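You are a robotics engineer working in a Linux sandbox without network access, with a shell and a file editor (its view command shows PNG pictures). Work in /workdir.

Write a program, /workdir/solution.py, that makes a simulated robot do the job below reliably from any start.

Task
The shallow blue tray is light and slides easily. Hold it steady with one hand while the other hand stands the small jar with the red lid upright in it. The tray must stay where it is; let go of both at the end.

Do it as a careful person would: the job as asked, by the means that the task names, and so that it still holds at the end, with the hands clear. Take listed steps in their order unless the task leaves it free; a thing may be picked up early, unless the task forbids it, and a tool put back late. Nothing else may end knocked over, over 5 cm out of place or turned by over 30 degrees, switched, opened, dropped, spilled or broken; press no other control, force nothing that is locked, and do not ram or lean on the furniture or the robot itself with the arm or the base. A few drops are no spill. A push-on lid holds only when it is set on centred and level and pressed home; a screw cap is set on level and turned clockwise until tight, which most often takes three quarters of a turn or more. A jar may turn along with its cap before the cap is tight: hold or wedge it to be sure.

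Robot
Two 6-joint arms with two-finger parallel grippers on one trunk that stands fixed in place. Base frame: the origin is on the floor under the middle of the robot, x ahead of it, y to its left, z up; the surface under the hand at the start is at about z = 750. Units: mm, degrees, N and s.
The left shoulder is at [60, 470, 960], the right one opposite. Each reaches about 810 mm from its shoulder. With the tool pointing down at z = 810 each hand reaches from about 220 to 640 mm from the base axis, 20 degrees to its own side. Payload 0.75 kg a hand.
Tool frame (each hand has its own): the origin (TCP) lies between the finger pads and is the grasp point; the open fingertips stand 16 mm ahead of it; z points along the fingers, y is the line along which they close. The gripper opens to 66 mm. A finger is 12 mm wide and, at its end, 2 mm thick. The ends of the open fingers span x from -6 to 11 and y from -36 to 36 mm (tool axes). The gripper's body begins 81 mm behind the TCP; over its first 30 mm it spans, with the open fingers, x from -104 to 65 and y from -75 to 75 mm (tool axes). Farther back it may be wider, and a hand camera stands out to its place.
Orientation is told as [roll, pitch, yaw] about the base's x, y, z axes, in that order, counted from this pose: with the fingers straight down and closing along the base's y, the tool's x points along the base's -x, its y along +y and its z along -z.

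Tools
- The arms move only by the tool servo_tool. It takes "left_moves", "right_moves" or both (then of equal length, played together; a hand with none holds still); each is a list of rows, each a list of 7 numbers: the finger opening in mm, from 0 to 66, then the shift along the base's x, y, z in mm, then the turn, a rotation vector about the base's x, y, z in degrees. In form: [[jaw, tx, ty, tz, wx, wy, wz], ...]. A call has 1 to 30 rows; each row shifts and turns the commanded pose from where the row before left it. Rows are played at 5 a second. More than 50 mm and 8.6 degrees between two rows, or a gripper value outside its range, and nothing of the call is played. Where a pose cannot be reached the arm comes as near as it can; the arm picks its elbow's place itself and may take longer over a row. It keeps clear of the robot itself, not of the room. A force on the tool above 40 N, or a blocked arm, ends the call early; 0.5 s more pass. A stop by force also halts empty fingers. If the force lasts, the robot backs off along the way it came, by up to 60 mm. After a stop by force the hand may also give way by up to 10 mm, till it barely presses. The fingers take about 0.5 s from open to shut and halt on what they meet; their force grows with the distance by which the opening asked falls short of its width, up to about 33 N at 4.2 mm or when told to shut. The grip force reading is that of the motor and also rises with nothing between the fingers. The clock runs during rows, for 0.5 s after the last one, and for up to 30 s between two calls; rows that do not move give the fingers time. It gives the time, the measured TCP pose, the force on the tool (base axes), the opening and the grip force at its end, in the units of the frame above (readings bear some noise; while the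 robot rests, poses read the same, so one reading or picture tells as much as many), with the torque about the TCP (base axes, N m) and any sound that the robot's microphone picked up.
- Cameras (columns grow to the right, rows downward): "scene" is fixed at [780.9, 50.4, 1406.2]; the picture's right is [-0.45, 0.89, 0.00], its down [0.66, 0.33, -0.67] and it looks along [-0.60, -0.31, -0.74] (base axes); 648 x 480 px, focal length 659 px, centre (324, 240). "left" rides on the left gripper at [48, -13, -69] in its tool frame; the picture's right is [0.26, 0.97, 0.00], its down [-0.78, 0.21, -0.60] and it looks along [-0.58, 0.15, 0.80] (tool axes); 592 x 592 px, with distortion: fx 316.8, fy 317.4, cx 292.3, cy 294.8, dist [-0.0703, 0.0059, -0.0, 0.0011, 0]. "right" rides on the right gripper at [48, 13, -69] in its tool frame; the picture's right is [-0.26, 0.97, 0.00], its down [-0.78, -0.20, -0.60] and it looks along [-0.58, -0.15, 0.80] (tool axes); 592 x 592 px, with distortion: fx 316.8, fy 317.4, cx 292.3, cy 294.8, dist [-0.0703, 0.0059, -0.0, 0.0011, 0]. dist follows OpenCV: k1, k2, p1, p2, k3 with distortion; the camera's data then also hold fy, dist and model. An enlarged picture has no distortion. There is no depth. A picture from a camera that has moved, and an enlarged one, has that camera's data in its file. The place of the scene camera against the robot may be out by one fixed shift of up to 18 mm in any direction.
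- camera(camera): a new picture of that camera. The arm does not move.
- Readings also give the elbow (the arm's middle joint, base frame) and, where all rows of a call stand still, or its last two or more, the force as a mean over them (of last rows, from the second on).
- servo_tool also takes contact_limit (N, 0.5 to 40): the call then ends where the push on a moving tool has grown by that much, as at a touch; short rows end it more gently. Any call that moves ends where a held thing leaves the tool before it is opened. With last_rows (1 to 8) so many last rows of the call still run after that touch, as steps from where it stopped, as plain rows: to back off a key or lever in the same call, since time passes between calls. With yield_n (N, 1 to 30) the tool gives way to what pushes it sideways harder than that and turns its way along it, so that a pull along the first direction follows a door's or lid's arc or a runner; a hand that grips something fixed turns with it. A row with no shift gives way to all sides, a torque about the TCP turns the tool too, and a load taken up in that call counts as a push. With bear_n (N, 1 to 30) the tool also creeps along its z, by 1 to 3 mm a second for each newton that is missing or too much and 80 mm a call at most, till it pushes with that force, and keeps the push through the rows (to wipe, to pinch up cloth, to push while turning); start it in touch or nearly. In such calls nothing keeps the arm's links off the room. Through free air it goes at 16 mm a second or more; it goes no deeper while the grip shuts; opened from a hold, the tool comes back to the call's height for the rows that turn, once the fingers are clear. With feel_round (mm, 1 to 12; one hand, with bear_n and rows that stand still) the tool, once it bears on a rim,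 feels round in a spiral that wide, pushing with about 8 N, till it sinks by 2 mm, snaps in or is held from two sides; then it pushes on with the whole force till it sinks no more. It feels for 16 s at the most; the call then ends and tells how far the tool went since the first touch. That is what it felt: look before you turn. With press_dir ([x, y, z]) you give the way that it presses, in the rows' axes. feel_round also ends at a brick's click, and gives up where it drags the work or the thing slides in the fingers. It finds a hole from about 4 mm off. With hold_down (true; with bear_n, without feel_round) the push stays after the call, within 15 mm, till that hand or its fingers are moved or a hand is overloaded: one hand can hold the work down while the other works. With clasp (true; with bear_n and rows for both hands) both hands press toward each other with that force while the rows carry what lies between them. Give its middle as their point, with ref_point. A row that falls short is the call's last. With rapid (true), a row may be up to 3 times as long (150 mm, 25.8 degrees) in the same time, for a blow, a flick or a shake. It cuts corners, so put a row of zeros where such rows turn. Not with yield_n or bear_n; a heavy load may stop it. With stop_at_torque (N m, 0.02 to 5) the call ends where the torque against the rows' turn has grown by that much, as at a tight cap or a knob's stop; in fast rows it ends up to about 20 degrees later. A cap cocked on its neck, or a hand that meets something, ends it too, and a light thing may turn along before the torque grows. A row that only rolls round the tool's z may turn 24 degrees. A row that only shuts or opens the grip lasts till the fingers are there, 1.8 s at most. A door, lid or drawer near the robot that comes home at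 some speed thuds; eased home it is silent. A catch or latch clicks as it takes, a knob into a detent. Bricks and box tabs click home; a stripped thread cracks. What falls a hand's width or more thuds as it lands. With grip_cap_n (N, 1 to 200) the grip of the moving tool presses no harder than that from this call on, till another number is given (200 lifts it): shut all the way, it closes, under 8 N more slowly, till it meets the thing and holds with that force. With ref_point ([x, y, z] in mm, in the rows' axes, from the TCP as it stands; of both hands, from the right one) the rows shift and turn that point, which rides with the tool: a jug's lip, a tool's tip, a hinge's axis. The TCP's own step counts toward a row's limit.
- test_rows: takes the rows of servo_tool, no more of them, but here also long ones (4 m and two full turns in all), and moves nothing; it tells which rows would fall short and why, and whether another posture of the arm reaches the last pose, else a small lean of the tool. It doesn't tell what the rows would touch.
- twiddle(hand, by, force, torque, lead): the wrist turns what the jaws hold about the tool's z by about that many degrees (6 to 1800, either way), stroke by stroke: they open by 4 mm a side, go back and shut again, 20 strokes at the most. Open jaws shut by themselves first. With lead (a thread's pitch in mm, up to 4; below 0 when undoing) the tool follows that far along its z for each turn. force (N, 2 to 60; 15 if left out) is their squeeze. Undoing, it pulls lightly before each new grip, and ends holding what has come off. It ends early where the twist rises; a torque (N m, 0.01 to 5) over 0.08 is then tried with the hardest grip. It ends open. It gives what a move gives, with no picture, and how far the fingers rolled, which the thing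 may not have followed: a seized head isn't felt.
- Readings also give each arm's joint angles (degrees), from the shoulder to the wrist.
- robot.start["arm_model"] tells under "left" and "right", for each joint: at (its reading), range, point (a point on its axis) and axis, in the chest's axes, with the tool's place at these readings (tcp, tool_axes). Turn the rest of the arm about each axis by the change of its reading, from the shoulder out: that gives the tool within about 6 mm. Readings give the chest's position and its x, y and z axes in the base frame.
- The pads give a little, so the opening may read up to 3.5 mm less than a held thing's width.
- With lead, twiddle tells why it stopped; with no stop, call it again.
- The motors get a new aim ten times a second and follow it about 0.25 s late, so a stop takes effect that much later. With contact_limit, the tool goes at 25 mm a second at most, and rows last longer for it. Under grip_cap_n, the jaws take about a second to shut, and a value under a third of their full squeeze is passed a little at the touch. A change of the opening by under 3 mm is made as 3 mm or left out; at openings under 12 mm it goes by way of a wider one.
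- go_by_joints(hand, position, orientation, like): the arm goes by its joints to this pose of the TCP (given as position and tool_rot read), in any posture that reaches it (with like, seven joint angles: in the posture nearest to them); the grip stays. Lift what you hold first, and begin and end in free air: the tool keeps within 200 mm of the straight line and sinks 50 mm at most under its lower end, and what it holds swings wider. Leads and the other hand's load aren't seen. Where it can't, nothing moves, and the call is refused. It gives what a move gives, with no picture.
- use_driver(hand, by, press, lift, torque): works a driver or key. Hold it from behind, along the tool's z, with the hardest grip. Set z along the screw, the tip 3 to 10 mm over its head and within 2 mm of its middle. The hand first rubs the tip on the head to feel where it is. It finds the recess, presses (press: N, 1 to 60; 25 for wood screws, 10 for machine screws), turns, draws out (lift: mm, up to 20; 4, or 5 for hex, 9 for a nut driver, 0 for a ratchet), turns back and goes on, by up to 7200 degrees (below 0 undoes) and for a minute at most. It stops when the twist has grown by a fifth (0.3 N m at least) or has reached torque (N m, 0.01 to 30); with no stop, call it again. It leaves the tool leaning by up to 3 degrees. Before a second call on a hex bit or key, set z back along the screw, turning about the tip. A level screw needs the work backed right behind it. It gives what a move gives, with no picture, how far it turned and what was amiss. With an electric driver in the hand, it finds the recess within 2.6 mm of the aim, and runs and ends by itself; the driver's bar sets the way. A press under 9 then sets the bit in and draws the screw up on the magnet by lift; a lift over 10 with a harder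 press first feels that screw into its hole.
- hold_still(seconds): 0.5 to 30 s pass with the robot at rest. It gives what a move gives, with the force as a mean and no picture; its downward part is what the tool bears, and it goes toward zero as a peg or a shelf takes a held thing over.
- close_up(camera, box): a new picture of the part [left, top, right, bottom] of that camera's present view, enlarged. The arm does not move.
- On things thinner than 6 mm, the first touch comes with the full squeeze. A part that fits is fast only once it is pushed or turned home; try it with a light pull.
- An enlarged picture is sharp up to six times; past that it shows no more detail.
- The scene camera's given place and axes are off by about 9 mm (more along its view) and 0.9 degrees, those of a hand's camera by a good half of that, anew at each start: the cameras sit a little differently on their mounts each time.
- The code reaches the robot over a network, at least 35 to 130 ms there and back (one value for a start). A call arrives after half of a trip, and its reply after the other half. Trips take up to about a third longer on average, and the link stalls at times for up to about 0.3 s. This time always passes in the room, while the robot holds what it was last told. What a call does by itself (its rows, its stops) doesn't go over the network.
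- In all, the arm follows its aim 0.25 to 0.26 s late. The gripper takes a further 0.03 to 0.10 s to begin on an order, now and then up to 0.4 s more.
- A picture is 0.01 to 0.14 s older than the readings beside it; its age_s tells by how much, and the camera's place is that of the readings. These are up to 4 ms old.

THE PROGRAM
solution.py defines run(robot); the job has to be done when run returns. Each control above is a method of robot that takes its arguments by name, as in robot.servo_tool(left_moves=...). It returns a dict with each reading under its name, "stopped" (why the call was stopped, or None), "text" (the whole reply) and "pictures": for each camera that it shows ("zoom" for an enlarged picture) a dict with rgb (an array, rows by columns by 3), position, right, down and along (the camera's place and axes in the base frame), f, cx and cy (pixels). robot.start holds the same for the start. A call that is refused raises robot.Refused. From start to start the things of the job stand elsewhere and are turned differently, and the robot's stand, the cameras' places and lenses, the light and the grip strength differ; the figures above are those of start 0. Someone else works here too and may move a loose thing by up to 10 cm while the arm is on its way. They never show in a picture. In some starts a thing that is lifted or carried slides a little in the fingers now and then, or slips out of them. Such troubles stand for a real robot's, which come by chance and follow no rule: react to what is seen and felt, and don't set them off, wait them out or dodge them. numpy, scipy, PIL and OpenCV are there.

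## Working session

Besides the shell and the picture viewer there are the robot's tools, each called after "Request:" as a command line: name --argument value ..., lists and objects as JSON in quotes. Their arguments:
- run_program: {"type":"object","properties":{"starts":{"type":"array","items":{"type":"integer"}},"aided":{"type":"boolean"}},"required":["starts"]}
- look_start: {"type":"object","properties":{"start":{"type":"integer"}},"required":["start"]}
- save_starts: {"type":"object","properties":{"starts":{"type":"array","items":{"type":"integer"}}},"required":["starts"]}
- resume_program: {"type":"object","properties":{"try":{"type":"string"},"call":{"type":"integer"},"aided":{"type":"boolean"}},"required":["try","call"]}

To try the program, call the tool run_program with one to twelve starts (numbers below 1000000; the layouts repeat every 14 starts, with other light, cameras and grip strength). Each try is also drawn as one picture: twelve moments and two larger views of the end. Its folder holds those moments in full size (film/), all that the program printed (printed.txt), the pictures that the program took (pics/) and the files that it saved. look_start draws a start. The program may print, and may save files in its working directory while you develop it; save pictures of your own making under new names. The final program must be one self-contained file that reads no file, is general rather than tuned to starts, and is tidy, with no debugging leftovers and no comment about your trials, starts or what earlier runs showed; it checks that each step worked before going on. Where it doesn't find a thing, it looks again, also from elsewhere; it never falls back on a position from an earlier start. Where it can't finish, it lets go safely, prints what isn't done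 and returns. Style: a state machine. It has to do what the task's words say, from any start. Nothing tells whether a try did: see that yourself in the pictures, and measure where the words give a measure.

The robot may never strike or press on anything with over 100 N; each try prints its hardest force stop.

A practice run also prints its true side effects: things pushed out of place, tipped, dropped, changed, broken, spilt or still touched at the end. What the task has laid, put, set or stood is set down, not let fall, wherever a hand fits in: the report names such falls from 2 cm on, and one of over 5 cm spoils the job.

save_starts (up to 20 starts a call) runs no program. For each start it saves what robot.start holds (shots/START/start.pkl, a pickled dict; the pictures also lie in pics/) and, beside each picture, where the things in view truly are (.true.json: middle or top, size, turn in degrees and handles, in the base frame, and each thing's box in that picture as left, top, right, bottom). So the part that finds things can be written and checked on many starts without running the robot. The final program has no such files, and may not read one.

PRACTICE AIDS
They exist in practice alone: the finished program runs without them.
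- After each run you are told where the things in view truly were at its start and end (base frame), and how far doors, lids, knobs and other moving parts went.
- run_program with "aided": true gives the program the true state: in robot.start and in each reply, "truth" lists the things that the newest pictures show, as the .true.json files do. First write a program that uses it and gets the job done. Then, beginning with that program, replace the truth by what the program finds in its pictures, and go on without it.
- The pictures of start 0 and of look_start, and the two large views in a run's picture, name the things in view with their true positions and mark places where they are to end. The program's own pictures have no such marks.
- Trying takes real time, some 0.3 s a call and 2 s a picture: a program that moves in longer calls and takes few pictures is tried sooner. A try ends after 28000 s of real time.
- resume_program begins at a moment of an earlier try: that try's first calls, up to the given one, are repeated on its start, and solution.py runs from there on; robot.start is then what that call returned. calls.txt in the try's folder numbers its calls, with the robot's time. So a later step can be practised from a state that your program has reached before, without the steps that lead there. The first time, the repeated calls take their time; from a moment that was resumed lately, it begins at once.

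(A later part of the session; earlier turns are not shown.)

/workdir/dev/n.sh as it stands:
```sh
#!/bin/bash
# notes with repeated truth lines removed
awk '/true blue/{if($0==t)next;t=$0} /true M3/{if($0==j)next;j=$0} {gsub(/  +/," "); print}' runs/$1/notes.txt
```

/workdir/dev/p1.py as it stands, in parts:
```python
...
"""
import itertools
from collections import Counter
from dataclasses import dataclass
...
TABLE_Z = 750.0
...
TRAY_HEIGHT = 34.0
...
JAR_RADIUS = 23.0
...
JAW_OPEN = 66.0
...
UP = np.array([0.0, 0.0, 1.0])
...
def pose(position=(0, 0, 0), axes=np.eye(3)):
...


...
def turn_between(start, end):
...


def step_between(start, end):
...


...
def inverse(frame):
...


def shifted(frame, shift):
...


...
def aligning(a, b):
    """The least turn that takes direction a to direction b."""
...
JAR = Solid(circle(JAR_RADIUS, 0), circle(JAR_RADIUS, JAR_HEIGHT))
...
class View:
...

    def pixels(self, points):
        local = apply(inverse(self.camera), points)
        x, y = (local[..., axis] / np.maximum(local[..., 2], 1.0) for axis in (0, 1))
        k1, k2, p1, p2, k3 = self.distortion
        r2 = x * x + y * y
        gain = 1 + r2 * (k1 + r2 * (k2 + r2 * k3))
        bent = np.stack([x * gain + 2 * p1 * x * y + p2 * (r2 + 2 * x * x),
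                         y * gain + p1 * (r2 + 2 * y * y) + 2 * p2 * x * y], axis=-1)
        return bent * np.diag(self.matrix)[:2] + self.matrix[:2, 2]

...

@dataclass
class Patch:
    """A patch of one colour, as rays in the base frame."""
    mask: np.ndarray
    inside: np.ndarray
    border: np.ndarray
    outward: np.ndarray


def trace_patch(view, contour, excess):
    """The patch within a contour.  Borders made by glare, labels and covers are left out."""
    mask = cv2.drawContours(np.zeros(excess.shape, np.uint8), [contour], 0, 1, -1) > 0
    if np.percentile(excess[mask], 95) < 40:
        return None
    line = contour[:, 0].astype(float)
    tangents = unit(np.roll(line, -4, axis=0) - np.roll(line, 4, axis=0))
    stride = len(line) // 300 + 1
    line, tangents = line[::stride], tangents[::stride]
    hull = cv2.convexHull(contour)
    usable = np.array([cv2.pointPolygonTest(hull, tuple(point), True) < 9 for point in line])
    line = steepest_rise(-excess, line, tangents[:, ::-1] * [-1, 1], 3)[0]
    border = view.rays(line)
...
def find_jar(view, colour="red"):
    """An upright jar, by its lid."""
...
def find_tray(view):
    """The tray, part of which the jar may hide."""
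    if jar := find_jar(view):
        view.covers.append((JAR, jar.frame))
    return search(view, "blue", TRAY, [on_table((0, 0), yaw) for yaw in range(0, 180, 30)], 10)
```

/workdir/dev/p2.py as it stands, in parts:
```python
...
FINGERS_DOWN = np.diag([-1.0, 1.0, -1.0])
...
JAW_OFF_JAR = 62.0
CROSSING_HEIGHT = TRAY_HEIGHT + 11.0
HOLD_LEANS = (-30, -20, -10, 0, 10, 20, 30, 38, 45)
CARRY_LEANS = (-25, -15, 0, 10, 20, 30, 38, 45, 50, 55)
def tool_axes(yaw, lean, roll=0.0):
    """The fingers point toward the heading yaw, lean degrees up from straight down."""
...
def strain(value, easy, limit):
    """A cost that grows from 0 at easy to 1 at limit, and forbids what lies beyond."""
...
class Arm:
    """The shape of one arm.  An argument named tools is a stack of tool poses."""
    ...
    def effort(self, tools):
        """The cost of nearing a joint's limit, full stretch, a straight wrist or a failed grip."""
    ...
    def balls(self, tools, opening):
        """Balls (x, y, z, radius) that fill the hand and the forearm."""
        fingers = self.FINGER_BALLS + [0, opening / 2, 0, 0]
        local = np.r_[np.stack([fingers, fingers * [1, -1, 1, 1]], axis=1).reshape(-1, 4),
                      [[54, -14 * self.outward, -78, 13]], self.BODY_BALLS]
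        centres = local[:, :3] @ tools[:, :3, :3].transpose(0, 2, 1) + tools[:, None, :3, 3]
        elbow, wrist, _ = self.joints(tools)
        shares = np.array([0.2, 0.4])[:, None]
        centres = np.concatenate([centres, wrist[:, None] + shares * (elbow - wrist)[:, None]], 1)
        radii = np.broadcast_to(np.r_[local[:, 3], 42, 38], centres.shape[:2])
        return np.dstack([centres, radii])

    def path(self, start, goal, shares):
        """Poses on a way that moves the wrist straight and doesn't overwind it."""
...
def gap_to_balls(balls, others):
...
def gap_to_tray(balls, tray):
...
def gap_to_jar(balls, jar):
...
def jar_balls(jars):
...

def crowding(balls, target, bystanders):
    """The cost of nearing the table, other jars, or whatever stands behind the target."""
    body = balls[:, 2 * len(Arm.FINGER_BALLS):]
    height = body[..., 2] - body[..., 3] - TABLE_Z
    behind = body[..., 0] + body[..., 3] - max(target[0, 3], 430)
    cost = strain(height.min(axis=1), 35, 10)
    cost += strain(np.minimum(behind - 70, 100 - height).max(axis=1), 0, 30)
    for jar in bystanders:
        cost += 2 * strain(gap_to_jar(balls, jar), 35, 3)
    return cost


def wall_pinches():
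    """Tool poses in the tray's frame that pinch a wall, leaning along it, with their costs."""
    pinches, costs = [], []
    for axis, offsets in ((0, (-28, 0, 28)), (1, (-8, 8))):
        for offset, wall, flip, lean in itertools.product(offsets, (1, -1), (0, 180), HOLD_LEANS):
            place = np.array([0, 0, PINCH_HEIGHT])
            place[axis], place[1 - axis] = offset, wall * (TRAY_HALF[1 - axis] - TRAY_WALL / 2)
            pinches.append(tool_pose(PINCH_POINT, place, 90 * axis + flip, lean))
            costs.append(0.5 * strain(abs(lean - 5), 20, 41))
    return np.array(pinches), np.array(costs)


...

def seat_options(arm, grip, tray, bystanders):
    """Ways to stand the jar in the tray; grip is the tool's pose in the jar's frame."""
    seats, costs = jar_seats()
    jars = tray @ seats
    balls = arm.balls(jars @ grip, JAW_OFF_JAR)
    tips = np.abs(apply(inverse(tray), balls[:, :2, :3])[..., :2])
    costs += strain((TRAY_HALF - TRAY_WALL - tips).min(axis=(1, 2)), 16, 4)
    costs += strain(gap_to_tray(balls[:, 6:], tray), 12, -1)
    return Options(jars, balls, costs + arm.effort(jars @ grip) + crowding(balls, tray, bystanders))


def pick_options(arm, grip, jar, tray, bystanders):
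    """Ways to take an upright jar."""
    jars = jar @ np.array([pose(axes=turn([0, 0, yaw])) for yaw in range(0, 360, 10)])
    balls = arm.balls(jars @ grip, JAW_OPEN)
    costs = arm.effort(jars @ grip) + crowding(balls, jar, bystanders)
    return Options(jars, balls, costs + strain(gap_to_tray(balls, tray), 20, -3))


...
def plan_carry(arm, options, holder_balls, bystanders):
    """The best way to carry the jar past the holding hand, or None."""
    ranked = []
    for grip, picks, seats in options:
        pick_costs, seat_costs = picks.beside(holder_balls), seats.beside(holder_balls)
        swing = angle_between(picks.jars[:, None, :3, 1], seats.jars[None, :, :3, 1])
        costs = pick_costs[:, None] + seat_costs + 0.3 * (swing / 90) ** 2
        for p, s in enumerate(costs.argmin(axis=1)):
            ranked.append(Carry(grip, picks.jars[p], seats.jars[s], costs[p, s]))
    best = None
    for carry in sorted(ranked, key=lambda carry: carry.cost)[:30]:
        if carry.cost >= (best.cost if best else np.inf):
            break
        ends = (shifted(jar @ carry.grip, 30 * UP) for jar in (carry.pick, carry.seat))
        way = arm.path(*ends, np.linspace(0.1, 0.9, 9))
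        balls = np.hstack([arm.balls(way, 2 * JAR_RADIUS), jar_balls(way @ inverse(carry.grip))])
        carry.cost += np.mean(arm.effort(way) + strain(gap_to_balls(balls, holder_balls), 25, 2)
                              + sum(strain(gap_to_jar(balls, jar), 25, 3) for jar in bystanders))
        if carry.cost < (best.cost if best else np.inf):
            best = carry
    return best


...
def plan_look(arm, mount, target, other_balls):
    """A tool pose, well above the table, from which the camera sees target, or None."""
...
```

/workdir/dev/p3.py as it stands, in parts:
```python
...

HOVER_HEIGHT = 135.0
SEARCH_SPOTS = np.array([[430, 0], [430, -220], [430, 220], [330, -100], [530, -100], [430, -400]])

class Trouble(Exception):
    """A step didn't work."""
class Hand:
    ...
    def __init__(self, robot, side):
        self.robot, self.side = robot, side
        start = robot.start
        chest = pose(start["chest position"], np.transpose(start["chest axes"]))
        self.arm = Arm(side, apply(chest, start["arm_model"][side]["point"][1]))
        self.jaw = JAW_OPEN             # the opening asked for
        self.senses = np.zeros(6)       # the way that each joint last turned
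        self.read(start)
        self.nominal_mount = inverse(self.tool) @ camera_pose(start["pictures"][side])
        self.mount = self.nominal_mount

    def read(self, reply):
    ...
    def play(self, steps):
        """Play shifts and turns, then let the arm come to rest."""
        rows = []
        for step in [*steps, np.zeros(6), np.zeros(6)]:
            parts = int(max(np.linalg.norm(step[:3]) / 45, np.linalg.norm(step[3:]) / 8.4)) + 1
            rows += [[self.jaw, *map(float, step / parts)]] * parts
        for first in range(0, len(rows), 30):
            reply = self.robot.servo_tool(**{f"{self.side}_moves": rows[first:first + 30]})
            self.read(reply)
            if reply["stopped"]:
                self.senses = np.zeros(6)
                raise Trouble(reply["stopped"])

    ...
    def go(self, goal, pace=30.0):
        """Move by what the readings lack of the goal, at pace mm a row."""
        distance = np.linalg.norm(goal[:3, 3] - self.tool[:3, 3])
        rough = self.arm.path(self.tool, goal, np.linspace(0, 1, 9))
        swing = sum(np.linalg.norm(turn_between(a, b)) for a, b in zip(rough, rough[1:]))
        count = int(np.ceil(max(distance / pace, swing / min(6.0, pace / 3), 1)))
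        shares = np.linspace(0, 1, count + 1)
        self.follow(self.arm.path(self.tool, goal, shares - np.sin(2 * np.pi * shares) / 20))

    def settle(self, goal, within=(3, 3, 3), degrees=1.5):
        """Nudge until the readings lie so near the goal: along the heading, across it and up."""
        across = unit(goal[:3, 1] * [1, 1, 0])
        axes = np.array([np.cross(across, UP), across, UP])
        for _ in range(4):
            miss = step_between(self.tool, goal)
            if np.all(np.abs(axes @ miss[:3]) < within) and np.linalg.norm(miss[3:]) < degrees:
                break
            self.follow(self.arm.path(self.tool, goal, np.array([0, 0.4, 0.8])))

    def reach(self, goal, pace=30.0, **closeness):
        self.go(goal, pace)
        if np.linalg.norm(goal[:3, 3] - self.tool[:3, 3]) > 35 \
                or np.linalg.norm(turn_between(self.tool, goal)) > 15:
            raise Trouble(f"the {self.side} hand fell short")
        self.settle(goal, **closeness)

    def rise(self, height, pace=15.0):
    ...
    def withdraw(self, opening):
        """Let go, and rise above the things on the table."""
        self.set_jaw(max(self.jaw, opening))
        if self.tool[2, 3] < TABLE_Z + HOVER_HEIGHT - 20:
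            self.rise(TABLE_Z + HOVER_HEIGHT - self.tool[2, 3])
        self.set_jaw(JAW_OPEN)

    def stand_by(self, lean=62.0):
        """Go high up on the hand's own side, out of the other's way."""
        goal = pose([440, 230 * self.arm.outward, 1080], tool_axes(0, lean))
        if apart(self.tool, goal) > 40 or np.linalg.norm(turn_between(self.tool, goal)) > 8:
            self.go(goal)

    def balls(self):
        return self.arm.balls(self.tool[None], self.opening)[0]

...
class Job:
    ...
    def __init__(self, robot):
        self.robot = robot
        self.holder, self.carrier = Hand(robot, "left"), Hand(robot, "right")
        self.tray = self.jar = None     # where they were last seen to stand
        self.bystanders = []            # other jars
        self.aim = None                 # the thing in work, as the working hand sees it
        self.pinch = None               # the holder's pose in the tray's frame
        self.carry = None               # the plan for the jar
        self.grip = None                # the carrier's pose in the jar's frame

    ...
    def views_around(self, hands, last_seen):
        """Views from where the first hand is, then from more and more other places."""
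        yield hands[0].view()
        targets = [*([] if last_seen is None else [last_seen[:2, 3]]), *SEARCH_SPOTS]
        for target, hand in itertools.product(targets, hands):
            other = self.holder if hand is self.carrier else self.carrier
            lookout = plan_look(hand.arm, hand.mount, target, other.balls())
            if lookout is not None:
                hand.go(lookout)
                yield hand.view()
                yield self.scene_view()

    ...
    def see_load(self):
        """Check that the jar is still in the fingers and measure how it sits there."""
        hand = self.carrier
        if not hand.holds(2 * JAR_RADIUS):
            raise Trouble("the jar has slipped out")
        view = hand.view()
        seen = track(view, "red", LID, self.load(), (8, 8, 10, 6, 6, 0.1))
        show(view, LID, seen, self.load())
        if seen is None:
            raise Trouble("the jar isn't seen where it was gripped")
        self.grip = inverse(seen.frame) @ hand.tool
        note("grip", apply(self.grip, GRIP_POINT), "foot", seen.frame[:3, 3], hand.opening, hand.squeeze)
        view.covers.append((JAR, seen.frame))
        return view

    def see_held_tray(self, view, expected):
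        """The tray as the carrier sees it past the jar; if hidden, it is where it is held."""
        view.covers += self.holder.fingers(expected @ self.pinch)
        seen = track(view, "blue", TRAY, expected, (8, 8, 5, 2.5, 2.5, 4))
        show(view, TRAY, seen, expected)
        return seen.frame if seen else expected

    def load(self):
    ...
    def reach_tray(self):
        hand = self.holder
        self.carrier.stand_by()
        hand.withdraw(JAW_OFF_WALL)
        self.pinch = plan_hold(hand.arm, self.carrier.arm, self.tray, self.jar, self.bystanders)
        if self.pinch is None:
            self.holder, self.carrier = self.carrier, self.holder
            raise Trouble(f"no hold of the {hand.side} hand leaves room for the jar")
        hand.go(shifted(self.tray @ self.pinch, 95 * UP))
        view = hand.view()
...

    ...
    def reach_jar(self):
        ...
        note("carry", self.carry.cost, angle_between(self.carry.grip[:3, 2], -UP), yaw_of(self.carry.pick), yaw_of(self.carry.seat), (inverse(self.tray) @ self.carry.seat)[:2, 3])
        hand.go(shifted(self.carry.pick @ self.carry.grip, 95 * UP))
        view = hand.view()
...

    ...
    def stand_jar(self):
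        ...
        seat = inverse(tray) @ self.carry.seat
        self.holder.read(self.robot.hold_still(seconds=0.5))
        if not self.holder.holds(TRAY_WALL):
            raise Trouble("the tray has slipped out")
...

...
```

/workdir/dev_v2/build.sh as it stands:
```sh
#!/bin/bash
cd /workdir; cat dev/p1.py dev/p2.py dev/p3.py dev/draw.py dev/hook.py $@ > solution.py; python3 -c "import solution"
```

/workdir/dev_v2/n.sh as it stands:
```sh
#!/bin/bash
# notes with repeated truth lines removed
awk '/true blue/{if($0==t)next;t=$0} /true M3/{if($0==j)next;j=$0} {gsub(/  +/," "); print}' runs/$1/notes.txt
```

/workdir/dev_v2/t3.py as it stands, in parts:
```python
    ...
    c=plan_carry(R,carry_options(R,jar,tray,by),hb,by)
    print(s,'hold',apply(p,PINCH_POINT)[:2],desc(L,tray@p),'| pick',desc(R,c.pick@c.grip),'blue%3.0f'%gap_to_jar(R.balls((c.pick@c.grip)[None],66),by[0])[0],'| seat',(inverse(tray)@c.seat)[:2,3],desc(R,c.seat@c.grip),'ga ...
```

```bash
cd /workdir; dev/n.sh 008_start23 | grep -v "true " | sed -n '/STAND_JAR/,$p' | cut -c1-230; echo ------; dev/n.sh 008_start21 | sed -n '/REACH_JAR/,/LIFT_JAR/p' | cut -c1-200 | head -30; for s in 14 15 16 17 18 19 20 21 22 23 24 25; do echo -n "$s: "; grep STATE runs/008_start$s/notes.txt | awk '{printf "%s ", $2}' | sed 's/_JAR/_J/g; s/_TRAY/_T/g'; grep "^end" runs/008_start$s/notes.txt; done
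```

```text
STATE STAND_JAR
 see 35 jar [432.58 161.96 786.71] d [-0.9 -0.99 -0.87] [-0.87 1.04 0.01] q 0.96 0.99 1.00 0.91
grip [ 3.2 0.08 39.83] foot [432.58 161.96 786.71] 44.30 28.60
 see 35 tray [455.51 177. 752.49] d [1.32 3.26 2.49] [-0.36 0.01 0.89] q 0.96 1.00 1.00 0.74
seat miss [-5.52 -1.04 32.12]
 mv 36 t 50.70 r 5 0.00 [ 5.3 7.8 42.8 3. -2.7 0.2] -> [436.0, 169.2, 841.5] [-0.5, -57.5, 51.2] w 44.30 F [-5.0, -10.6, -5.1] 
 see 37 jar [434.7 167.9 798.05] d [0.1 0.31 0.11] [ 0.03 -0.18 -0. ] q 0.99 1.00 1.00 0.90
grip [ 2.86 -0.01 39.72] foot [434.7 167.9 798.05] 44.30 28.30
 see 37 tray [455.46 175.62 752.66] d [-0.02 -1.62 0.17] [ 0.8 0.08 -0.61] q 0.95 1.00 1.00 5.76
seat miss [ 0.34 4.36 43.42]
 mv 38 t 52.40 r 5 0.00 [ 0.1 -5.4 -5. -0. -0.3 -0.1] -> [437.2, 165.3, 838.0] [-1.8, -58.1, 52.5] w 44.30 F [6.7, 22.3, -12.1] 
 see 39 jar [436.64 164.08 794.27] d [-0.08 -0.07 -0.08] [-0.16 0.08 0. ] q 0.98 1.00 1.00 0.90
grip [ 3.01 -0.01 39.81] foot [436.64 164.08 794.27] 44.30 28.20
 see 39 tray [455.93 175.94 752.35] d [ 0.49 0.29 -0.32] [0.09 0.09 0.2 ] q 1.00 1.00 1.00 0.61
seat miss [-0.56 0.2 39.97]
 mv 40 t 54.50 r 7 0.00 [ -0.9 -3.2 -57.3 -1. 1.1 -0.2] -> [438.9, 162.5, 810.0] [-0.6, -59.0, 51.1] w 44.30 F [-4.1, -10.0, 9.8] 
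 see 41 jar [438.65 162.83 766.84] d [0.18 0.16 0.24] [ 0.31 -0.39 -0. ] q 0.99 1.00 1.00 0.90
grip [ 2.66 0.04 39.55] foot [438.65 162.83 766.84] 44.30 28.30
 see 41 tray [455.41 177.02 752.15] d [-0.49 1.06 -0.19] [0.05 0.13 0.41] q 0.95 1.00 1.00 1.83
 mv 42 t 56.30 r 5 0.00 [ 0. 0. -6.4 0. 0. 0. ] -> [439.4, 162.2, 804.1] [-0.6, -59.0, 51.1] w 44.30 F [-3.2, -10.7, 10.9] 
down 6.30
 mv 43 t 57.70 r 4 0.00 [ 0. 0. -3.1 0. 0. 0. ] -> [439.5, 162.1, 801.0] [-0.6, -59.0, 51.0] w 44.30 F [-4.2, -11.4, 10.9] 
down 3.20
 mv 44 t 59.00 r 4 0.00 [ 0. 0. -3. 0. 0. 0.] -> [440.2, 162.6, 800.9] [-0.3, -59.5, 50.7] w 44.30 F [-1.6, -3.3, 7.1] 
down 3.09
 mv 45 t 60.40 r 4 0.00 [ 0. 0. -3. 0. 0. 0.] -> [440.0, 162.3, 797.0] [-0.4, -59.2, 50.8] w 44.30 F [-4.3, -11.0, 11.1] 
down -0.80
 mv 46 t 61.80 r 4 0.00 [ 0. 0. -3. 0. 0. 0.] -> [440.3, 162.8, 797.0] [-0.4, -59.5, 50.8] w 44.30 F [-3.7, -10.1, 12.0] 
down -0.81
 mv 47 t 63.10 r 4 0.00 [ 0. 0. -3. 0. 0. 0.] -> [440.7, 163.3, 796.8] [-0.3, -59.8, 50.8] w 44.30 F [-4.2, -11.3, 13.2] 
down -1.02
 see 48 jar [439.66 162.95 753.08] d [-0.06 -0.05 -0.35] [-1.14 1.15 0.01] q 0.96 1.00 1.00 1.06
grip [ 3.1 -0.01 39.98] foot [439.66 162.95 753.08] 44.30 28.50
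 see 48 tray [455.41 175.48 752.02] d [ 0.03 -1.69 -0.13] [ 0.5 0.09 -0.2 ] q 1.00 1.00 0.94 0.54
STATE FIND_JAR
 mv 49 t 65.30 r 3 62.00 [0. 0. 0. 0. 0. 0.] -> [441.7, 163.2, 797.5] [-0.8, -60.1, 51.1] w 62.40 F [0.2, 1.0, 0.5] 
 mv 50 t 67.70 r 9 62.00 [ 3.9 5.4 120.9 2.1 -1.3 -0.2] -> [439.2, 159.5, 830.5] [-1.2, -55.2, 51.2] w 62.40 F [9.0, 23.6, -26.9] 
 mv 51 t 68.80 r 3 66.00 [0. 0. 0. 0. 0. 0.] -> [438.9, 160.0, 831.1] [-0.5, -55.2, 50.5] w 65.90 F [12.0, 26.8, -25.7] 
 see 52 jar [445.17 167.01 755.27] d [0. 0. 0.] [0. 0. 0.] q 1.00 1.00 1.00 0.46
STATE RELEASE_TRAY
 mv 53 t 70.30 r 7 66.00 [-0.1 -0.1 53.5 0. 0. 0. ] -> [439.2, 160.1, 831.8] [-0.3, -55.3, 50.1] w 65.90 F [0.3, -0.7, 0.9] stopped in row 3 (right hand): the force on the tool passed its limit at 40 N (the readings are from after
STATE RELEASE_TRAY
 mv 54 t 72.20 r 7 66.00 [ 1.9 3.1 72.1 1.3 -0.7 -0. ] -> [437.3, 156.8, 840.5] [-0.4, -51.5, 49.8] w 65.90 F [5.3, 11.3, -21.0] 
 mv 55 t 73.20 r 19 66.00 [ 3.1 -389.7 235. 3.9 -8.8 -49.7] -> [437.8, 156.4, 839.8] [-0.7, -51.7, 50.0] w 65.90 F [-8.5, -16.9, 1.0] stopped in row 2 (right hand): the force on the tool passed its limit at 40 N (the readings are 
STATE RELEASE_TRAY
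 mv 56 t 75.20 r 7 66.00 [ 1.7 3.1 64. 1.3 -0.7 -0. ] -> [435.8, 155.4, 852.4] [-0.2, -48.6, 49.1] w 65.90 F [1.1, 2.9, -16.4] 
 mv 57 t 76.20 r 18 66.00 [ 4.7 -388.2 222.9 4.9 -11.5 -49.2] -> [436.5, 154.0, 857.3] [-0.2, -49.1, 48.8] w 65.90 F [-13.6, -26.8, 1.5] stopped in row 3 (right hand): the force on the tool passed its limit at 40 N (the readings a
STATE RELEASE_TRAY
 mv 58 t 77.70 r 5 66.00 [ 1.4 2.7 46.5 1.3 -0.7 0. ] -> [434.2, 156.0, 869.5] [-0.3, -47.7, 49.0] w 65.90 F [-3.8, -4.9, -9.3] 
 mv 59 t 81.90 r 18 66.00 [ 6.4 -388.7 205.8 5.3 -12.2 -49.1] -> [448.5, -221.4, 1113.3] [-2.3, -64.7, 2.4] w 65.90 F [8.2, 10.2, 0.3] 
 mv 60 t 83.20 l 3 21.00 [0. 0. 0. 0. 0. 0.] -> [520.4, 201.6, 782.3] [-0.2, 10.5, -59.5] w 21.00 F [7.6, -5.6, 0.6] 
 mv 61 t 85.80 l 10 21.00 [ 8.6 -5.4 129.7 -1.6 -2.4 -0.3] -> [528.7, 196.0, 893.8] [0.2, 9.6, -59.6] w 21.00 F [-2.6, 1.0, -9.0] 
 mv 62 t 87.40 l 3 66.00 [0. 0. 0. 0. 0. 0.] -> [528.8, 196.1, 895.7] [0.4, 9.5, -59.6] w 65.70 F [12.0, -7.7, -4.1] 
STATE CHECK
 see 63 jar [448.89 170.04 751.27] d [0. 0. 0.] [0. 0. 0.] q 0.78 1.00 1.00 1.16
 see 63 tray [460.81 176.12 750.43] d [6.08 3.33 0.39] [-3.6 -1.83 0.34] q 0.99 1.00 1.00 0.49
 mv 64 t 92.40 l 19 66.00 [-90.1 35.5 181.1 -33.9 -58.8 59.7] -> [444.8, 225.4, 1091.6] [3.3, -63.0, -1.5] w 65.70 F [10.7, -9.9, 1.3] 
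end 11.50 44.14
------
STATE REACH_JAR
carry 0.99 45.00 70.75 83.08 [-22. 0.]
 mv 27 t 38.90 r 16 66.00 [ -8.9 85.1 -211.3 -10. 15.3 70.6] -> [454.7, -158.5, 982.2] [-0.7, -53.4, 38.3] w 66.10 F [-2.0, -1.1, 4.7] 
 true blue motor tray [448.0, 27.0, 767.0] -143.00 0
 see 28 jar None
STATE FIND_JAR
 see 29 jar None
 mv 30 t 43.60 r 17 66.00 [-84.1 40. -32.1 -22.4 68.6 -38. ] -> [371.3, -120.3, 946.0] [-0.6, 19.6, -0.5] w 66.10 F [-19.8, -17.2, -6.1] 
 see 31 jar [ 436.42 -153.34 752.52] d [0. 0. 0.] [0. 0. 0.] q 1.00 1.00 1.00 1.13
STATE REACH_JAR
carry 1.05 45.00 68.97 83.08 [-22. 0.]
 mv 32 t 49.00 r 19 66.00 [ 63.2 -34.4 -42.9 36.3 -51.2 69.7] -> [433.6, -153.0, 890.0] [3.9, -45.0, 68.0] w 66.10 F [13.9, 10.2, -6.8] 
 true blue motor tray [448.0, 26.0, 767.0] -143.00 0
 see 33 jar [ 421.92 -148.11 745.46] d [-13.12 6.18 -4.55] [-0.88 -0.56 0.81] q 1.00 1.00 1.00 3.06
STATE GRASP_JAR
 mv 34 t 51.10 r 6 66.00 [-14.3 4.8 -65.7 -1.9 -1.2 -1.8] -> [422.4, -148.2, 843.5] [-0.7, -45.5, 69.5] w 66.10 F [4.4, 1.3, 5.8] 
 see 35 jar [ 419.51 -144.5 746.07] d [-2.1 3.85 0.6 ] [-1.14 -0.23 0. ] q 1.00 1.00 1.00 0.23
 mv 36 t 52.80 r 5 66.00 [ 0.8 5.1 -1.2 0.2 0.2 -0.2] -> [418.3, -144.8, 838.1] [0.3, -44.9, 68.7] w 66.10 F [-6.4, -6.5, 6.0] 
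 mv 37 t 54.90 r 8 66.00 [ 0.4 2.1 -49.5 0.2 -0.3 0.5] -> [418.6, -144.8, 787.0] [0.1, -44.7, 68.8] w 66.10 F [-10.1, -7.0, 7.7] 
 see 38 jar [ 415.95 -143.8 746.38] d [-3.28 0.52 0.32] [-0.95 0.09 0. ] q 0.89 0.99 1.00 0.29
grip miss [-0.08 2.95 1.09]
 mv 39 t 56.50 r 3 0.00 [0. 0. 0. 0. 0. 0.] -> [418.4, -143.2, 787.1] [0.1, -44.8, 68.9] w 41.80 F [-8.5, -6.8, 7.6] 
 true M3 parts jar [432.0, -150.0, 777.0] -91.00 0
 see 40 jar [ 417.54 -143.59 746.44] d [ 1.55 -0.62 -0.57] [-1.3 0.25 0. ] q 1.00 1.00 0.99 0.52
grip [ 0.96 -0.57 37.06] foot [ 417.54 -143.59 746.44] 41.80 24.20
STATE LIFT_JAR
14: PREPARE FIND_J REACH_T HOLD_T REACH_J GRASP_J LIFT_J CARRY_J STAND_J FIND_J RELEASE_T CHECK end 3.31 41.20
15: PREPARE FIND_J REACH_T HOLD_T REACH_J GRASP_J LIFT_J CARRY_J STAND_J FIND_J RELEASE_T CHECK end 0.93 42.12
16: PREPARE FIND_J REACH_T HOLD_T REACH_J GRASP_J LIFT_J CARRY_J STAND_J FIND_J RELEASE_T CHECK end 5.80 43.89
17: PREPARE FIND_J REACH_T HOLD_T REACH_J GRASP_J LIFT_J CARRY_J STAND_J FIND_J RELEASE_T CHECK end 3.33 31.31
18: PREPARE FIND_J REACH_T HOLD_T REACH_J GRASP_J LIFT_J CARRY_J STAND_J FIND_J RELEASE_T CHECK end 0.73 44.41
19: PREPARE FIND_J REACH_T HOLD_T REACH_J GRASP_J LIFT_J CARRY_J STAND_J FIND_J RELEASE_T CHECK end 2.97 41.81
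20: PREPARE FIND_J REACH_T HOLD_T REACH_J GRASP_J LIFT_J CARRY_J STAND_J FIND_J RELEASE_T CHECK end 4.30 43.22
21: PREPARE FIND_J REACH_T HOLD_T REACH_J FIND_J REACH_J GRASP_J LIFT_J CARRY_J STAND_J FIND_J RELEASE_T CHECK end 2.82 41.41
22: PREPARE FIND_J REACH_T HOLD_T REACH_J GRASP_J LIFT_J CARRY_J STAND_J FIND_J RELEASE_T CHECK end 3.63 41.62
23: PREPARE FIND_J REACH_T HOLD_T REACH_J GRASP_J LIFT_J CARRY_J STAND_J FIND_J RELEASE_T RELEASE_T RELEASE_T RELEASE_T CHECK end 11.50 44.14
24: PREPARE FIND_J REACH_T HOLD_T REACH_J GRASP_J LIFT_J CARRY_J STAND_J FIND_J RELEASE_T CHECK end 2.37 44.48
25: PREPARE FIND_J REACH_T HOLD_T REACH_J GRASP_J LIFT_J CARRY_J STAND_J FIND_J RELEASE_T CHECK end 2.73 40.84
```

View /workdir/runs/008_start23/film.png

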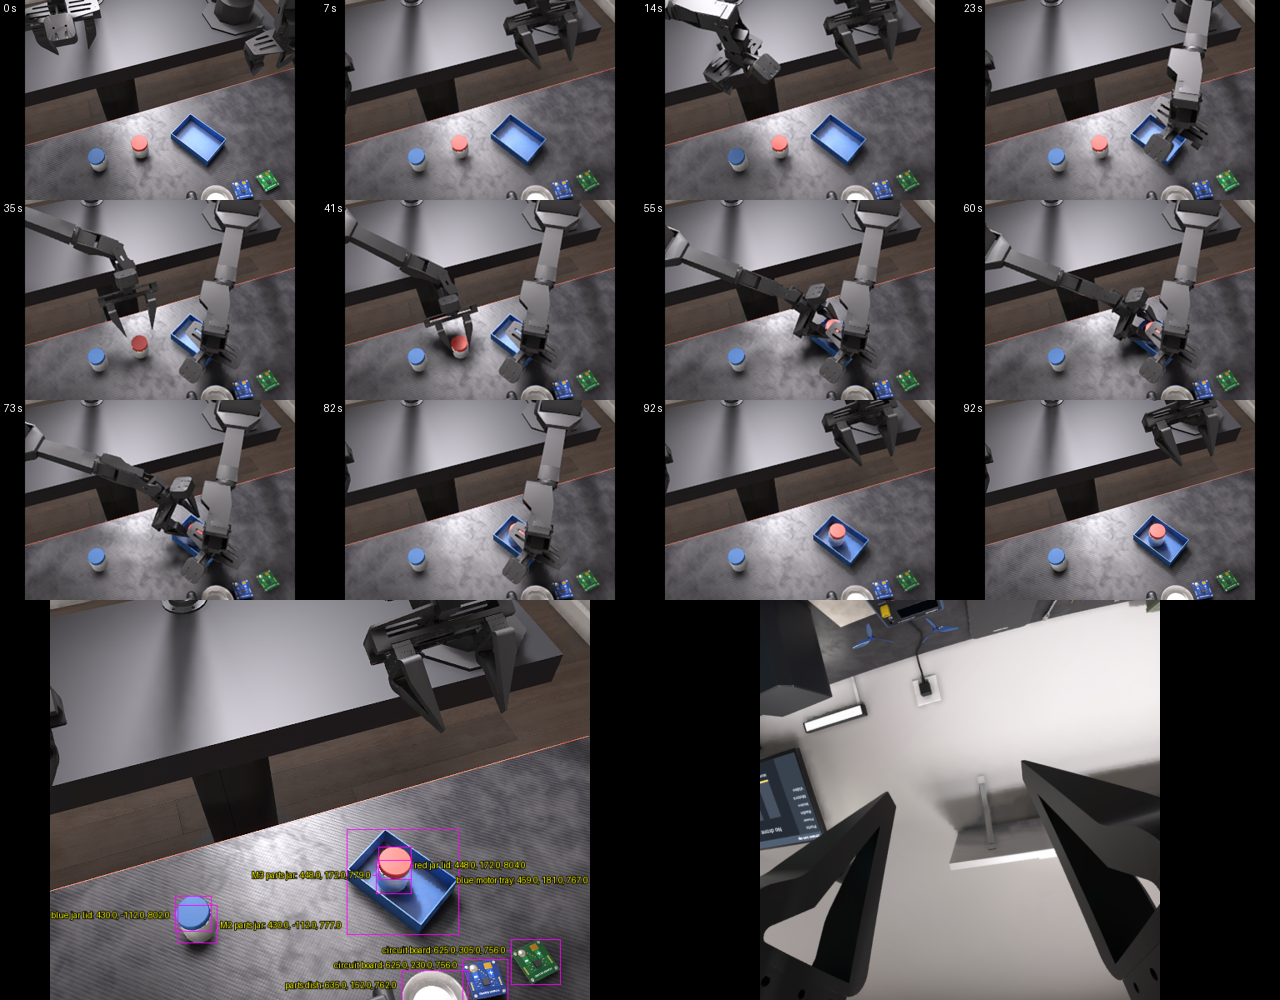

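```bash
cd /workdir; cat > dev/t11.py <<'EOF'
import pickle,sys,glob
exec(open('dev/p1.py').read());exec(open('dev/p2.py').read())
np.set_printoptions(precision=0,suppress=True,linewidth=200)
A={'left':Arm('left',np.array([60,470,960.])),'right':Arm('right',np.array([60,-470,960.]))}
def balls(r,s):
    T=pose(r[s+'_position'],Rotation.from_euler('xyz',r[s+'_tool_rot'],degrees=True).as_matrix()@FINGERS_DOWN)
    return A[s].balls(T[None],r[s+'_gripper_width'])[0]
for d in sys.argv[1:]:
    st,log=pickle.load(open(d+'/log.pkl','rb'))
    out=[]
    for i,(n,k,r) in enumerate(log):
        if n!='servo_tool': continue
        a,b=balls(r,'left'),balls(r,'right')
        g=cdist(a[:,:3],b[:,:3])-a[:,3:]-b[:,3]
        out.append((g.min(),i+1,np.unravel_index(g.argmin(),g.shape),np.linalg.norm(r['right_wrist_force'])))
        first=r['text'].split('\n')[0]
        if not first.startswith('time') and 'played' not in first[:30]: print('   ',i+1,first[:330])
    print(d,' '.join('%d:%.0f(%d,%d)F%.0f'%(i,g,*ix,F) for g,i,ix,F in sorted(out)[:6]))
EOF
python3 - <<'EOF'
import pickle
st,log=pickle.load(open('/workdir/runs/008_start21/log.pkl','rb'))
print(log[26][2]['text']); print(log[31][2]['text'][:200])
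EOF
python3 dev/t11.py runs/008_start23 | tail -8
```

```text
time: 38.9
left_position: [491.6, 67.8, 780.9]
left_tool_rot: [3.2, -19.7, -58.1]
left_wrist_force: [-8.1, 8.2, 4.0]
left_torque: [0.08, 0.03, 0.02]
left_gripper_width: 1.2
left_grasp_force: 24.4
left_joint angles: [42.2, 47.7, 0.0, 72.1, 3.4, 40.4, -17.6]
left_elbow: [254.0, 294.0, 1118.1]
right_position: [454.7, -158.5, 982.2]
right_tool_rot: [-0.7, -53.4, 38.3]
right_wrist_force: [-2.0, -1.1, 4.7]
right_torque: [-0.08, 0.14, 0.0]
right_gripper_width: 66.1
right_grasp_force: 0.1
right_joint angles: [38.7, 4.8, 0.0, 115.9, -10.3, 6.1, 10.5]
right_elbow: [125.9, -417.0, 1254.0]
right hand out of reach, approached as far as the arm can: row 8 (row 8: the arm can't take that pose from this posture; short by 6.0 mm and 2.0 degrees)
right joints allow a turn about the tool's z of: [170.0, -190.0]
chest position: [-0.0, 0.1, 959.9]
chest axes: [[1.0, 0.0, 0.0], [0.0, 1.0, 0.0], [0.0, 0.0, 1.0]]
time: 49.0
left_position: [492.1, 67.1, 780.8]
left_tool_rot: [3.2, -19.8, -58.1]
left_wrist_force: [-2.8, 4.3, 4.5]
left_mean force: [-4.31, 4.03, 4.74]
left_torque: [0.0, 0.02, -0.01]
left_gripper_w
runs/008_start23 36:3(11,7)F13 58:4(11,1)F11 38:5(11,7)F26 57:6(11,3)F30 51:7(11,7)F39 56:7(11,3)F17
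```

```bash
cd /workdir; python3 - <<'EOF'
p='dev/p1.py'; s=open(p).read()
s=s.replace('''    if jar := find_jar(view):
        view.covers.append((JAR, jar.frame))
''','''    if jar := find_jar(view):
        view = view.behind([(JAR, jar.frame)])
''')
s=s.replace('''    def pixels(self, points):
''','''    def behind(self, covers):
        """The same view with more bodies in the way."""
        view = copy.copy(self)
        view.covers = self.covers + covers
        return view

    def pixels(self, points):
''')
s=s.replace("import itertools\n","import copy\nimport itertools\n")
open(p,'w').write(s)

p='dev/p2.py'; s=open(p).read()
s=s.replace('''CROSSING_HEIGHT = TRAY_HEIGHT + 11.0
''','''CROSSING_HEIGHT = TRAY_HEIGHT + 11.0        # of the jar's foot
APPROACH_HEIGHT = 95.0                      # above a grip
CLEAR_Z = TABLE_Z + 120.0                   # a hand this high passes over the things
''')
s=s.replace('''        shares = np.array([0.2, 0.4])[:, None]
''','''        shares = np.array([0.2, 0.4, 0.6, 0.8])[:, None]
''').replace("np.r_[local[:, 3], 42, 38]","np.r_[local[:, 3], 42, 38, 38, 38]")
old=s[s.index('@dataclass\nclass Options:'):s.index('def seat_options')]
new='''@dataclass
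class Options:
    """Poses of the jar at one end of its way, with the hand's balls and the costs there."""
    jars: np.ndarray
    balls: np.ndarray
    costs: np.ndarray
    descent: float      # the hand comes straight down from so much higher

    def __post_init__(self):
        possible = np.isfinite(self.costs)
        self.jars, self.balls, self.costs = (
            part[possible] for part in (self.jars, self.balls, self.costs))

    def beside(self, holder_balls):
        """The costs with the other hand in place."""
        swept = np.vstack([holder_balls - [0, 0, height, 0]
                           for height in np.arange(0, self.descent + 10, 25)])
        return self.costs + nearness(self.balls, self.jars, swept)


'''
s=s.replace(old,new)
s=s.replace('''def crowding(balls, target, bystanders):''','''def nearness(balls, jars, other_balls):
    """The cost of a hand and its jar nearing the other arm."""
    fingers, body = np.split(balls, [2 * len(Arm.FINGER_BALLS)], axis=1)
    return (2 * strain(gap_to_balls(body, other_balls), 45, 14)
            + 2 * strain(gap_to_balls(fingers, other_balls), 35, 11)
            + strain(gap_to_balls(jar_balls(jars), other_balls), 24, 4))


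def crowding(balls, target, bystanders):''')
s=s.replace('''    return Options(jars, balls, costs + arm.effort(jars @ grip) + crowding(balls, tray, bystanders))
''','''    costs += arm.effort(jars @ grip) + crowding(balls, tray, bystanders)
    return Options(jars, balls, costs, CROSSING_HEIGHT)
''')
s=s.replace('''    return Options(jars, balls, costs + strain(gap_to_tray(balls, tray), 20, -3))
''','''    costs += strain(gap_to_tray(balls, tray), 20, -3)
    return Options(jars, balls, costs, APPROACH_HEIGHT)
''')
old=s[s.index('        ends = (shifted(jar @ carry.grip, 30'):s.index('        if carry.cost < (best.cost')]
new='''        pick, seat = carry.pick @ carry.grip, carry.seat @ carry.grip
        lift = CROSSING_HEIGHT * UP
        way = arm.path(shifted(pick, lift), shifted(seat, lift), np.linspace(0, 1, 11))
        balls, jars = arm.balls(way, 2 * JAR_RADIUS), way @ inverse(carry.grip)
        loaded = np.hstack([balls, jar_balls(jars)])
        carry.cost += np.mean(arm.effort(way) + nearness(balls, jars, holder_balls)
                              + sum(strain(gap_to_jar(loaded, jar), 25, 3) for jar in bystanders))
        carry.cost += way_cost(arm, [seat, plan_retreat(arm, seat, holder_balls)], holder_balls)
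'''
s=s.replace(old,new)
s=s.replace('''def wall_pinches():''','''def way_cost(arm, stops, other_balls):
    """The cost of the worst pose on an open hand's way; it stays finite to allow a way out."""
    way = np.vstack([arm.path(start, end, np.linspace(0.1, 1, 12))
                     for start, end in zip(stops, stops[1:])])
    gaps = gap_to_balls(arm.balls(way, JAW_OPEN), other_balls)
    sag = min(stops[0][2, 3], stops[-1][2, 3], CLEAR_Z + 50) - way[:, 2, 3]
    costs = (np.minimum(arm.effort(way) / 2, 5) + np.maximum(40 - gaps, 0) ** 2 / 300
             + np.maximum(sag, 0) / 5)
    return costs.max() + np.linalg.norm(np.diff(way[:, :3, 3], axis=0), axis=1).sum() / 1000


def plan_retreat(arm, tool, other_balls):
    """Where to draw a hand that has let go: straight up, back along its fingers, or between."""
    directions = [UP + share * (-tool[:3, 2] - UP) for share in (0, 0.5, 1)]
    goals = [shifted(tool, way * (CLEAR_Z - tool[2, 3]) / max(way[2], 0.4)) for way in directions]
    return min(goals, key=lambda goal: way_cost(arm, [tool, goal], other_balls))


def plan_route(arm, start, goal, other_balls):
    """The stops of a way to the goal that keeps off the other arm and within reach."""
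    ways = [[start, goal]]
    for share, aside, up in itertools.product((0.2, 0.5, 0.8), (0, 80, 160), (0, 80)):
        stop = shifted(arm.path(start, goal, np.array([share]))[0], [0, aside * arm.outward, up])
        hanging = pose(stop[:3, 3], aligning(stop[:3, 2], -UP) @ stop[:3, :3])
        ways += [[start, stop, goal], [start, hanging, goal]]
    return min(ways, key=lambda way: way_cost(arm, way, other_balls) + len(way) / 4)[1:]


def wall_pinches():''')
open(p,'w').write(s)

p='dev/p3.py'; s=open(p).read()
s=s.replace("HOVER_HEIGHT = 135.0\n","")
s=s.replace('''        self.jaw = JAW_OPEN             # the opening asked for
''','''        self.other = None               # the other hand
        self.jaw = JAW_OPEN             # the opening asked for
''')
s=s.replace('''            self.read(reply)
            if reply["stopped"]:''','''            self.read(reply)
            self.other.read(reply)
            if reply["stopped"]:''')
s=s.replace('''shares - np.sin(2 * np.pi * shares) / 20))
''','''shares - np.sin(2 * np.pi * shares) / 20))
        if not self.is_near(goal):
            raise Trouble(f"the {self.side} hand fell short")

    def is_near(self, goal):
        miss = step_between(self.tool, goal)
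        return np.linalg.norm(miss[:3]) < 45 and np.linalg.norm(miss[3:]) < 12

    def travel(self, goal):
        for stop in plan_route(self.arm, self.tool, goal, self.other.balls()):
            self.go(stop)
''')
s=s.replace('''        self.go(goal, pace)
        if np.linalg.norm(goal[:3, 3] - self.tool[:3, 3]) > 35 \\
                or np.linalg.norm(turn_between(self.tool, goal)) > 15:
            raise Trouble(f"the {self.side} hand fell short")
''','''        self.go(goal, pace)
''')
s=s.replace('''        if self.tool[2, 3] < TABLE_Z + HOVER_HEIGHT - 20:
            self.rise(TABLE_Z + HOVER_HEIGHT - self.tool[2, 3])
''','''        if self.tool[2, 3] < CLEAR_Z - 20:
            self.go(plan_retreat(self.arm, self.tool, self.other.balls()), 15)
''')
old=s[s.index('    def stand_by(self'):s.index('    def balls(self):')]
new='''    def stand_by(self, lean=10):
        """Go high up on the hand's own side, out of the other's way."""
        goal = pose([400 + lean, 250 * self.arm.outward, 980 + 1.6 * lean], tool_axes(0, lean))
        if not self.is_near(goal):
            self.travel(goal)

'''
s=s.replace(old,new)
s=s.replace('''        self.tray = self.jar = None     # where''','''        self.holder.other, self.carrier.other = self.carrier, self.holder
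        self.tray = self.jar = None     # where''')
s=s.replace('''            other = self.holder if hand is self.carrier else self.carrier
            lookout = plan_look(hand.arm, hand.mount, target, other.balls())
            if lookout is not None:
                hand.go(lookout)
''','''            lookout = plan_look(hand.arm, hand.mount, target, hand.other.balls())
            if lookout is not None:
                hand.travel(lookout)
''')
s=s.replace('''        view.covers.append((JAR, seen.frame))
        return view
''','''        return view.behind([(JAR, seen.frame)])
''')
s=s.replace('''        view.covers += self.holder.fingers(expected @ self.pinch)
''','''        view = view.behind(self.holder.fingers(expected @ self.pinch))
''')
s=s.replace("hand.go(shifted(self.tray @ self.pinch, 95 * UP))","hand.travel(shifted(self.tray @ self.pinch, APPROACH_HEIGHT * UP))")
s=s.replace("hand.go(shifted(self.carry.pick @ self.carry.grip, 95 * UP))","hand.travel(shifted(self.carry.pick @ self.carry.grip, APPROACH_HEIGHT * UP))")
s=s.replace("        self.holder.read(self.robot.hold_still(seconds=0.5))\n","")
open(p,'w').write(s)
EOF
dev/build.sh
python3 - <<'EOF'
p='/workdir/dev/t3.py'; s=open(p).read()
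s=s.replace("'gap%3.0f'%gap_to_balls(R.balls((c.seat@c.grip)[None],62),hb)[0],","'gap',gap_to_balls(R.balls(np.array([shifted(c.seat@c.grip,h*UP) for h in (0,25,50)]+[shifted(c.pick@c.grip,h*UP) for h in (0,95)]),62),hb),'ret',plan_retreat(R,c.seat@c.grip,hb)[:3,3]-(c.seat@c.grip)[:3,3],")
open(p,'w').write(s)
EOF
python3 dev/t3.py | sed 's/  */ /g'
```

```text
0 hold [28. 44.] yaw 77 lean-30 d527 b 48 s 35 r101 | pick yaw 130 lean 30 d513 b 72 s 30 r123 blue 34 | seat [-22. 0.] yaw 117 lean 30 d530 b 61 s 34 r 97 gap [ 38. 45. 47. 169. 189.] ret [ 0. 0. 76.] c0.4 6.5s
1 hold [28. 44.] yaw 51 lean-30 d346 b 48 s 41 r 46 | pick yaw 130 lean 38 d445 b 56 s 48 r121 blue 29 | seat [-22. -0.] yaw 91 lean 38 d563 b 36 s 28 r 45 gap [ 48. 44. 46. 267. 268.] ret [ 0. -26. 76.] c0.6 3.0s
2 hold [64. 8.] yaw 97 lean-30 d574 b 54 s 28 r116 | pick yaw 50 lean 30 d544 b 36 s 14 r 25 blue 36 | seat [-22. 0.] yaw 47 lean 30 d548 b 35 s 4 r 7 gap [ 39. 37. 35. 98. 102.] ret [-14. -15. 76.] c0.4 2.6s
3 hold [-64. -8.] yaw-107 lean 30 d495 b 53 s 37 r100 | pick yaw -0 lean 50 d450 b 44 s 77 r121 blue 35 | seat [22. 0.] yaw 33 lean 50 d564 b 35 s 56 r 77 gap [ 39. 34. 35. 123. 106.] ret [-30. -19. 76.] c1.0 3.3s
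4 hold [64. -8.] yaw 89 lean-30 d564 b 44 s 23 r135 | pick yaw 130 lean 30 d465 b 65 s 32 r126 blue 34 | seat [-22. 0.] yaw 129 lean 30 d509 b 66 s 33 r114 gap [ 39. 40. 39. 80. 103.] ret [ 13. -16. 76.] c0.4 2.5s
5 hold [-28. 44.] yaw 70 lean-20 d446 b 48 s 27 r 80 | pick yaw -0 lean 50 d423 b 45 s 79 r127 blue 35 | seat [22. 0.] yaw 40 lean 50 d559 b 28 s 54 r 71 gap [ 49. 43. 43. 190. 190.] ret [-27. -23. 76.] c0.9 2.0s
6 hold [ 28. -44.] yaw 180 lean-30 d465 b 45 s 41 r 82 | pick yaw 130 lean 30 d459 b 59 s 36 r118 blue 34 | seat [-11. 0.] yaw 140 lean 30 d559 b 73 s 31 r105 gap [ 42. 37. 38. 100. 123.] ret [ 0. 0. 76.] c0.2 18.5s
7 hold [-28. -44.] yaw 37 lean-20 d563 b 75 s 20 r 68 | pick yaw 130 lean 30 d498 b 65 s 33 r117 blue 34 | seat [22. 0.] yaw 77 lean 30 d522 b 36 s 24 r 46 gap [ 35. 33. 31. 151. 153.] ret [ -5. -20. 76.] c0.9 4.6s
8 hold [-64. -8.] yaw -36 lean 38 d550 b 26 s 13 r 19 | pick yaw 70 lean 45 d385 b 36 s 83 r127 blue 22 | seat [22. 0.] yaw 94 lean 45 d525 b 50 s 56 r100 gap [ 43. 45. 39. 203. 188.] ret [ 2. -31. 76.] c0.9 0.8s
9 hold [-64. -8.] yaw -60 lean 30 d427 b 26 s 44 r 74 | pick yaw -0 lean 50 d526 b 51 s 63 r106 blue 35 | seat [22. 5.] yaw 60 lean 50 d582 b 20 s 3 r 3 gap [ 53. 45. 33. 129. 133.] ret [-18. -31. 76.] c3.5 1.0s
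10 hold [-28. 44.] yaw 103 lean-20 d503 b 42 s 18 r130 | pick yaw 70 lean 30 d425 b 30 s 45 r 82 blue 33 | seat [22. 0.] yaw 73 lean 30 d529 b 35 s 21 r 38 gap [ 39. 41. 39. 214. 239.] ret [ -6. -19. 76.] c0.4 4.9s
11 hold [64. -8.] yaw-134 lean 30 d410 b 58 s 33 r134 | pick yaw -20 lean 50 d445 b 55 s 67 r127 blue 54 | seat [-22. 10.] yaw 66 lean 50 d581 b 21 s 14 r 18 gap [ 36. 31. 32. 251. 238.] ret [-14. -32. 76.] c4.4 1.3s
12 hold [ 28. -44.] yaw 116 lean-20 d400 b 28 s 26 r120 | pick yaw 20 lean 50 d559 b 36 s 58 r 81 blue 22 | seat [-22. 5.] yaw 66 lean 50 d579 b 20 s 18 r 23 gap [42. 35. 34. 88. 95.] ret [-14. -32. 76.] c3.5 0.9s
13 hold [-64. -8.] yaw 121 lean-30 d455 b 22 s 32 r130 | pick yaw 130 lean 30 d527 b 68 s 33 r110 blue 34 | seat [22. 0.] yaw 81 lean 30 d552 b 42 s 22 r 43 gap [ 39. 41. 41. 161. 172.] ret [ -3. -20. 76.] c0.4 4.3s
```

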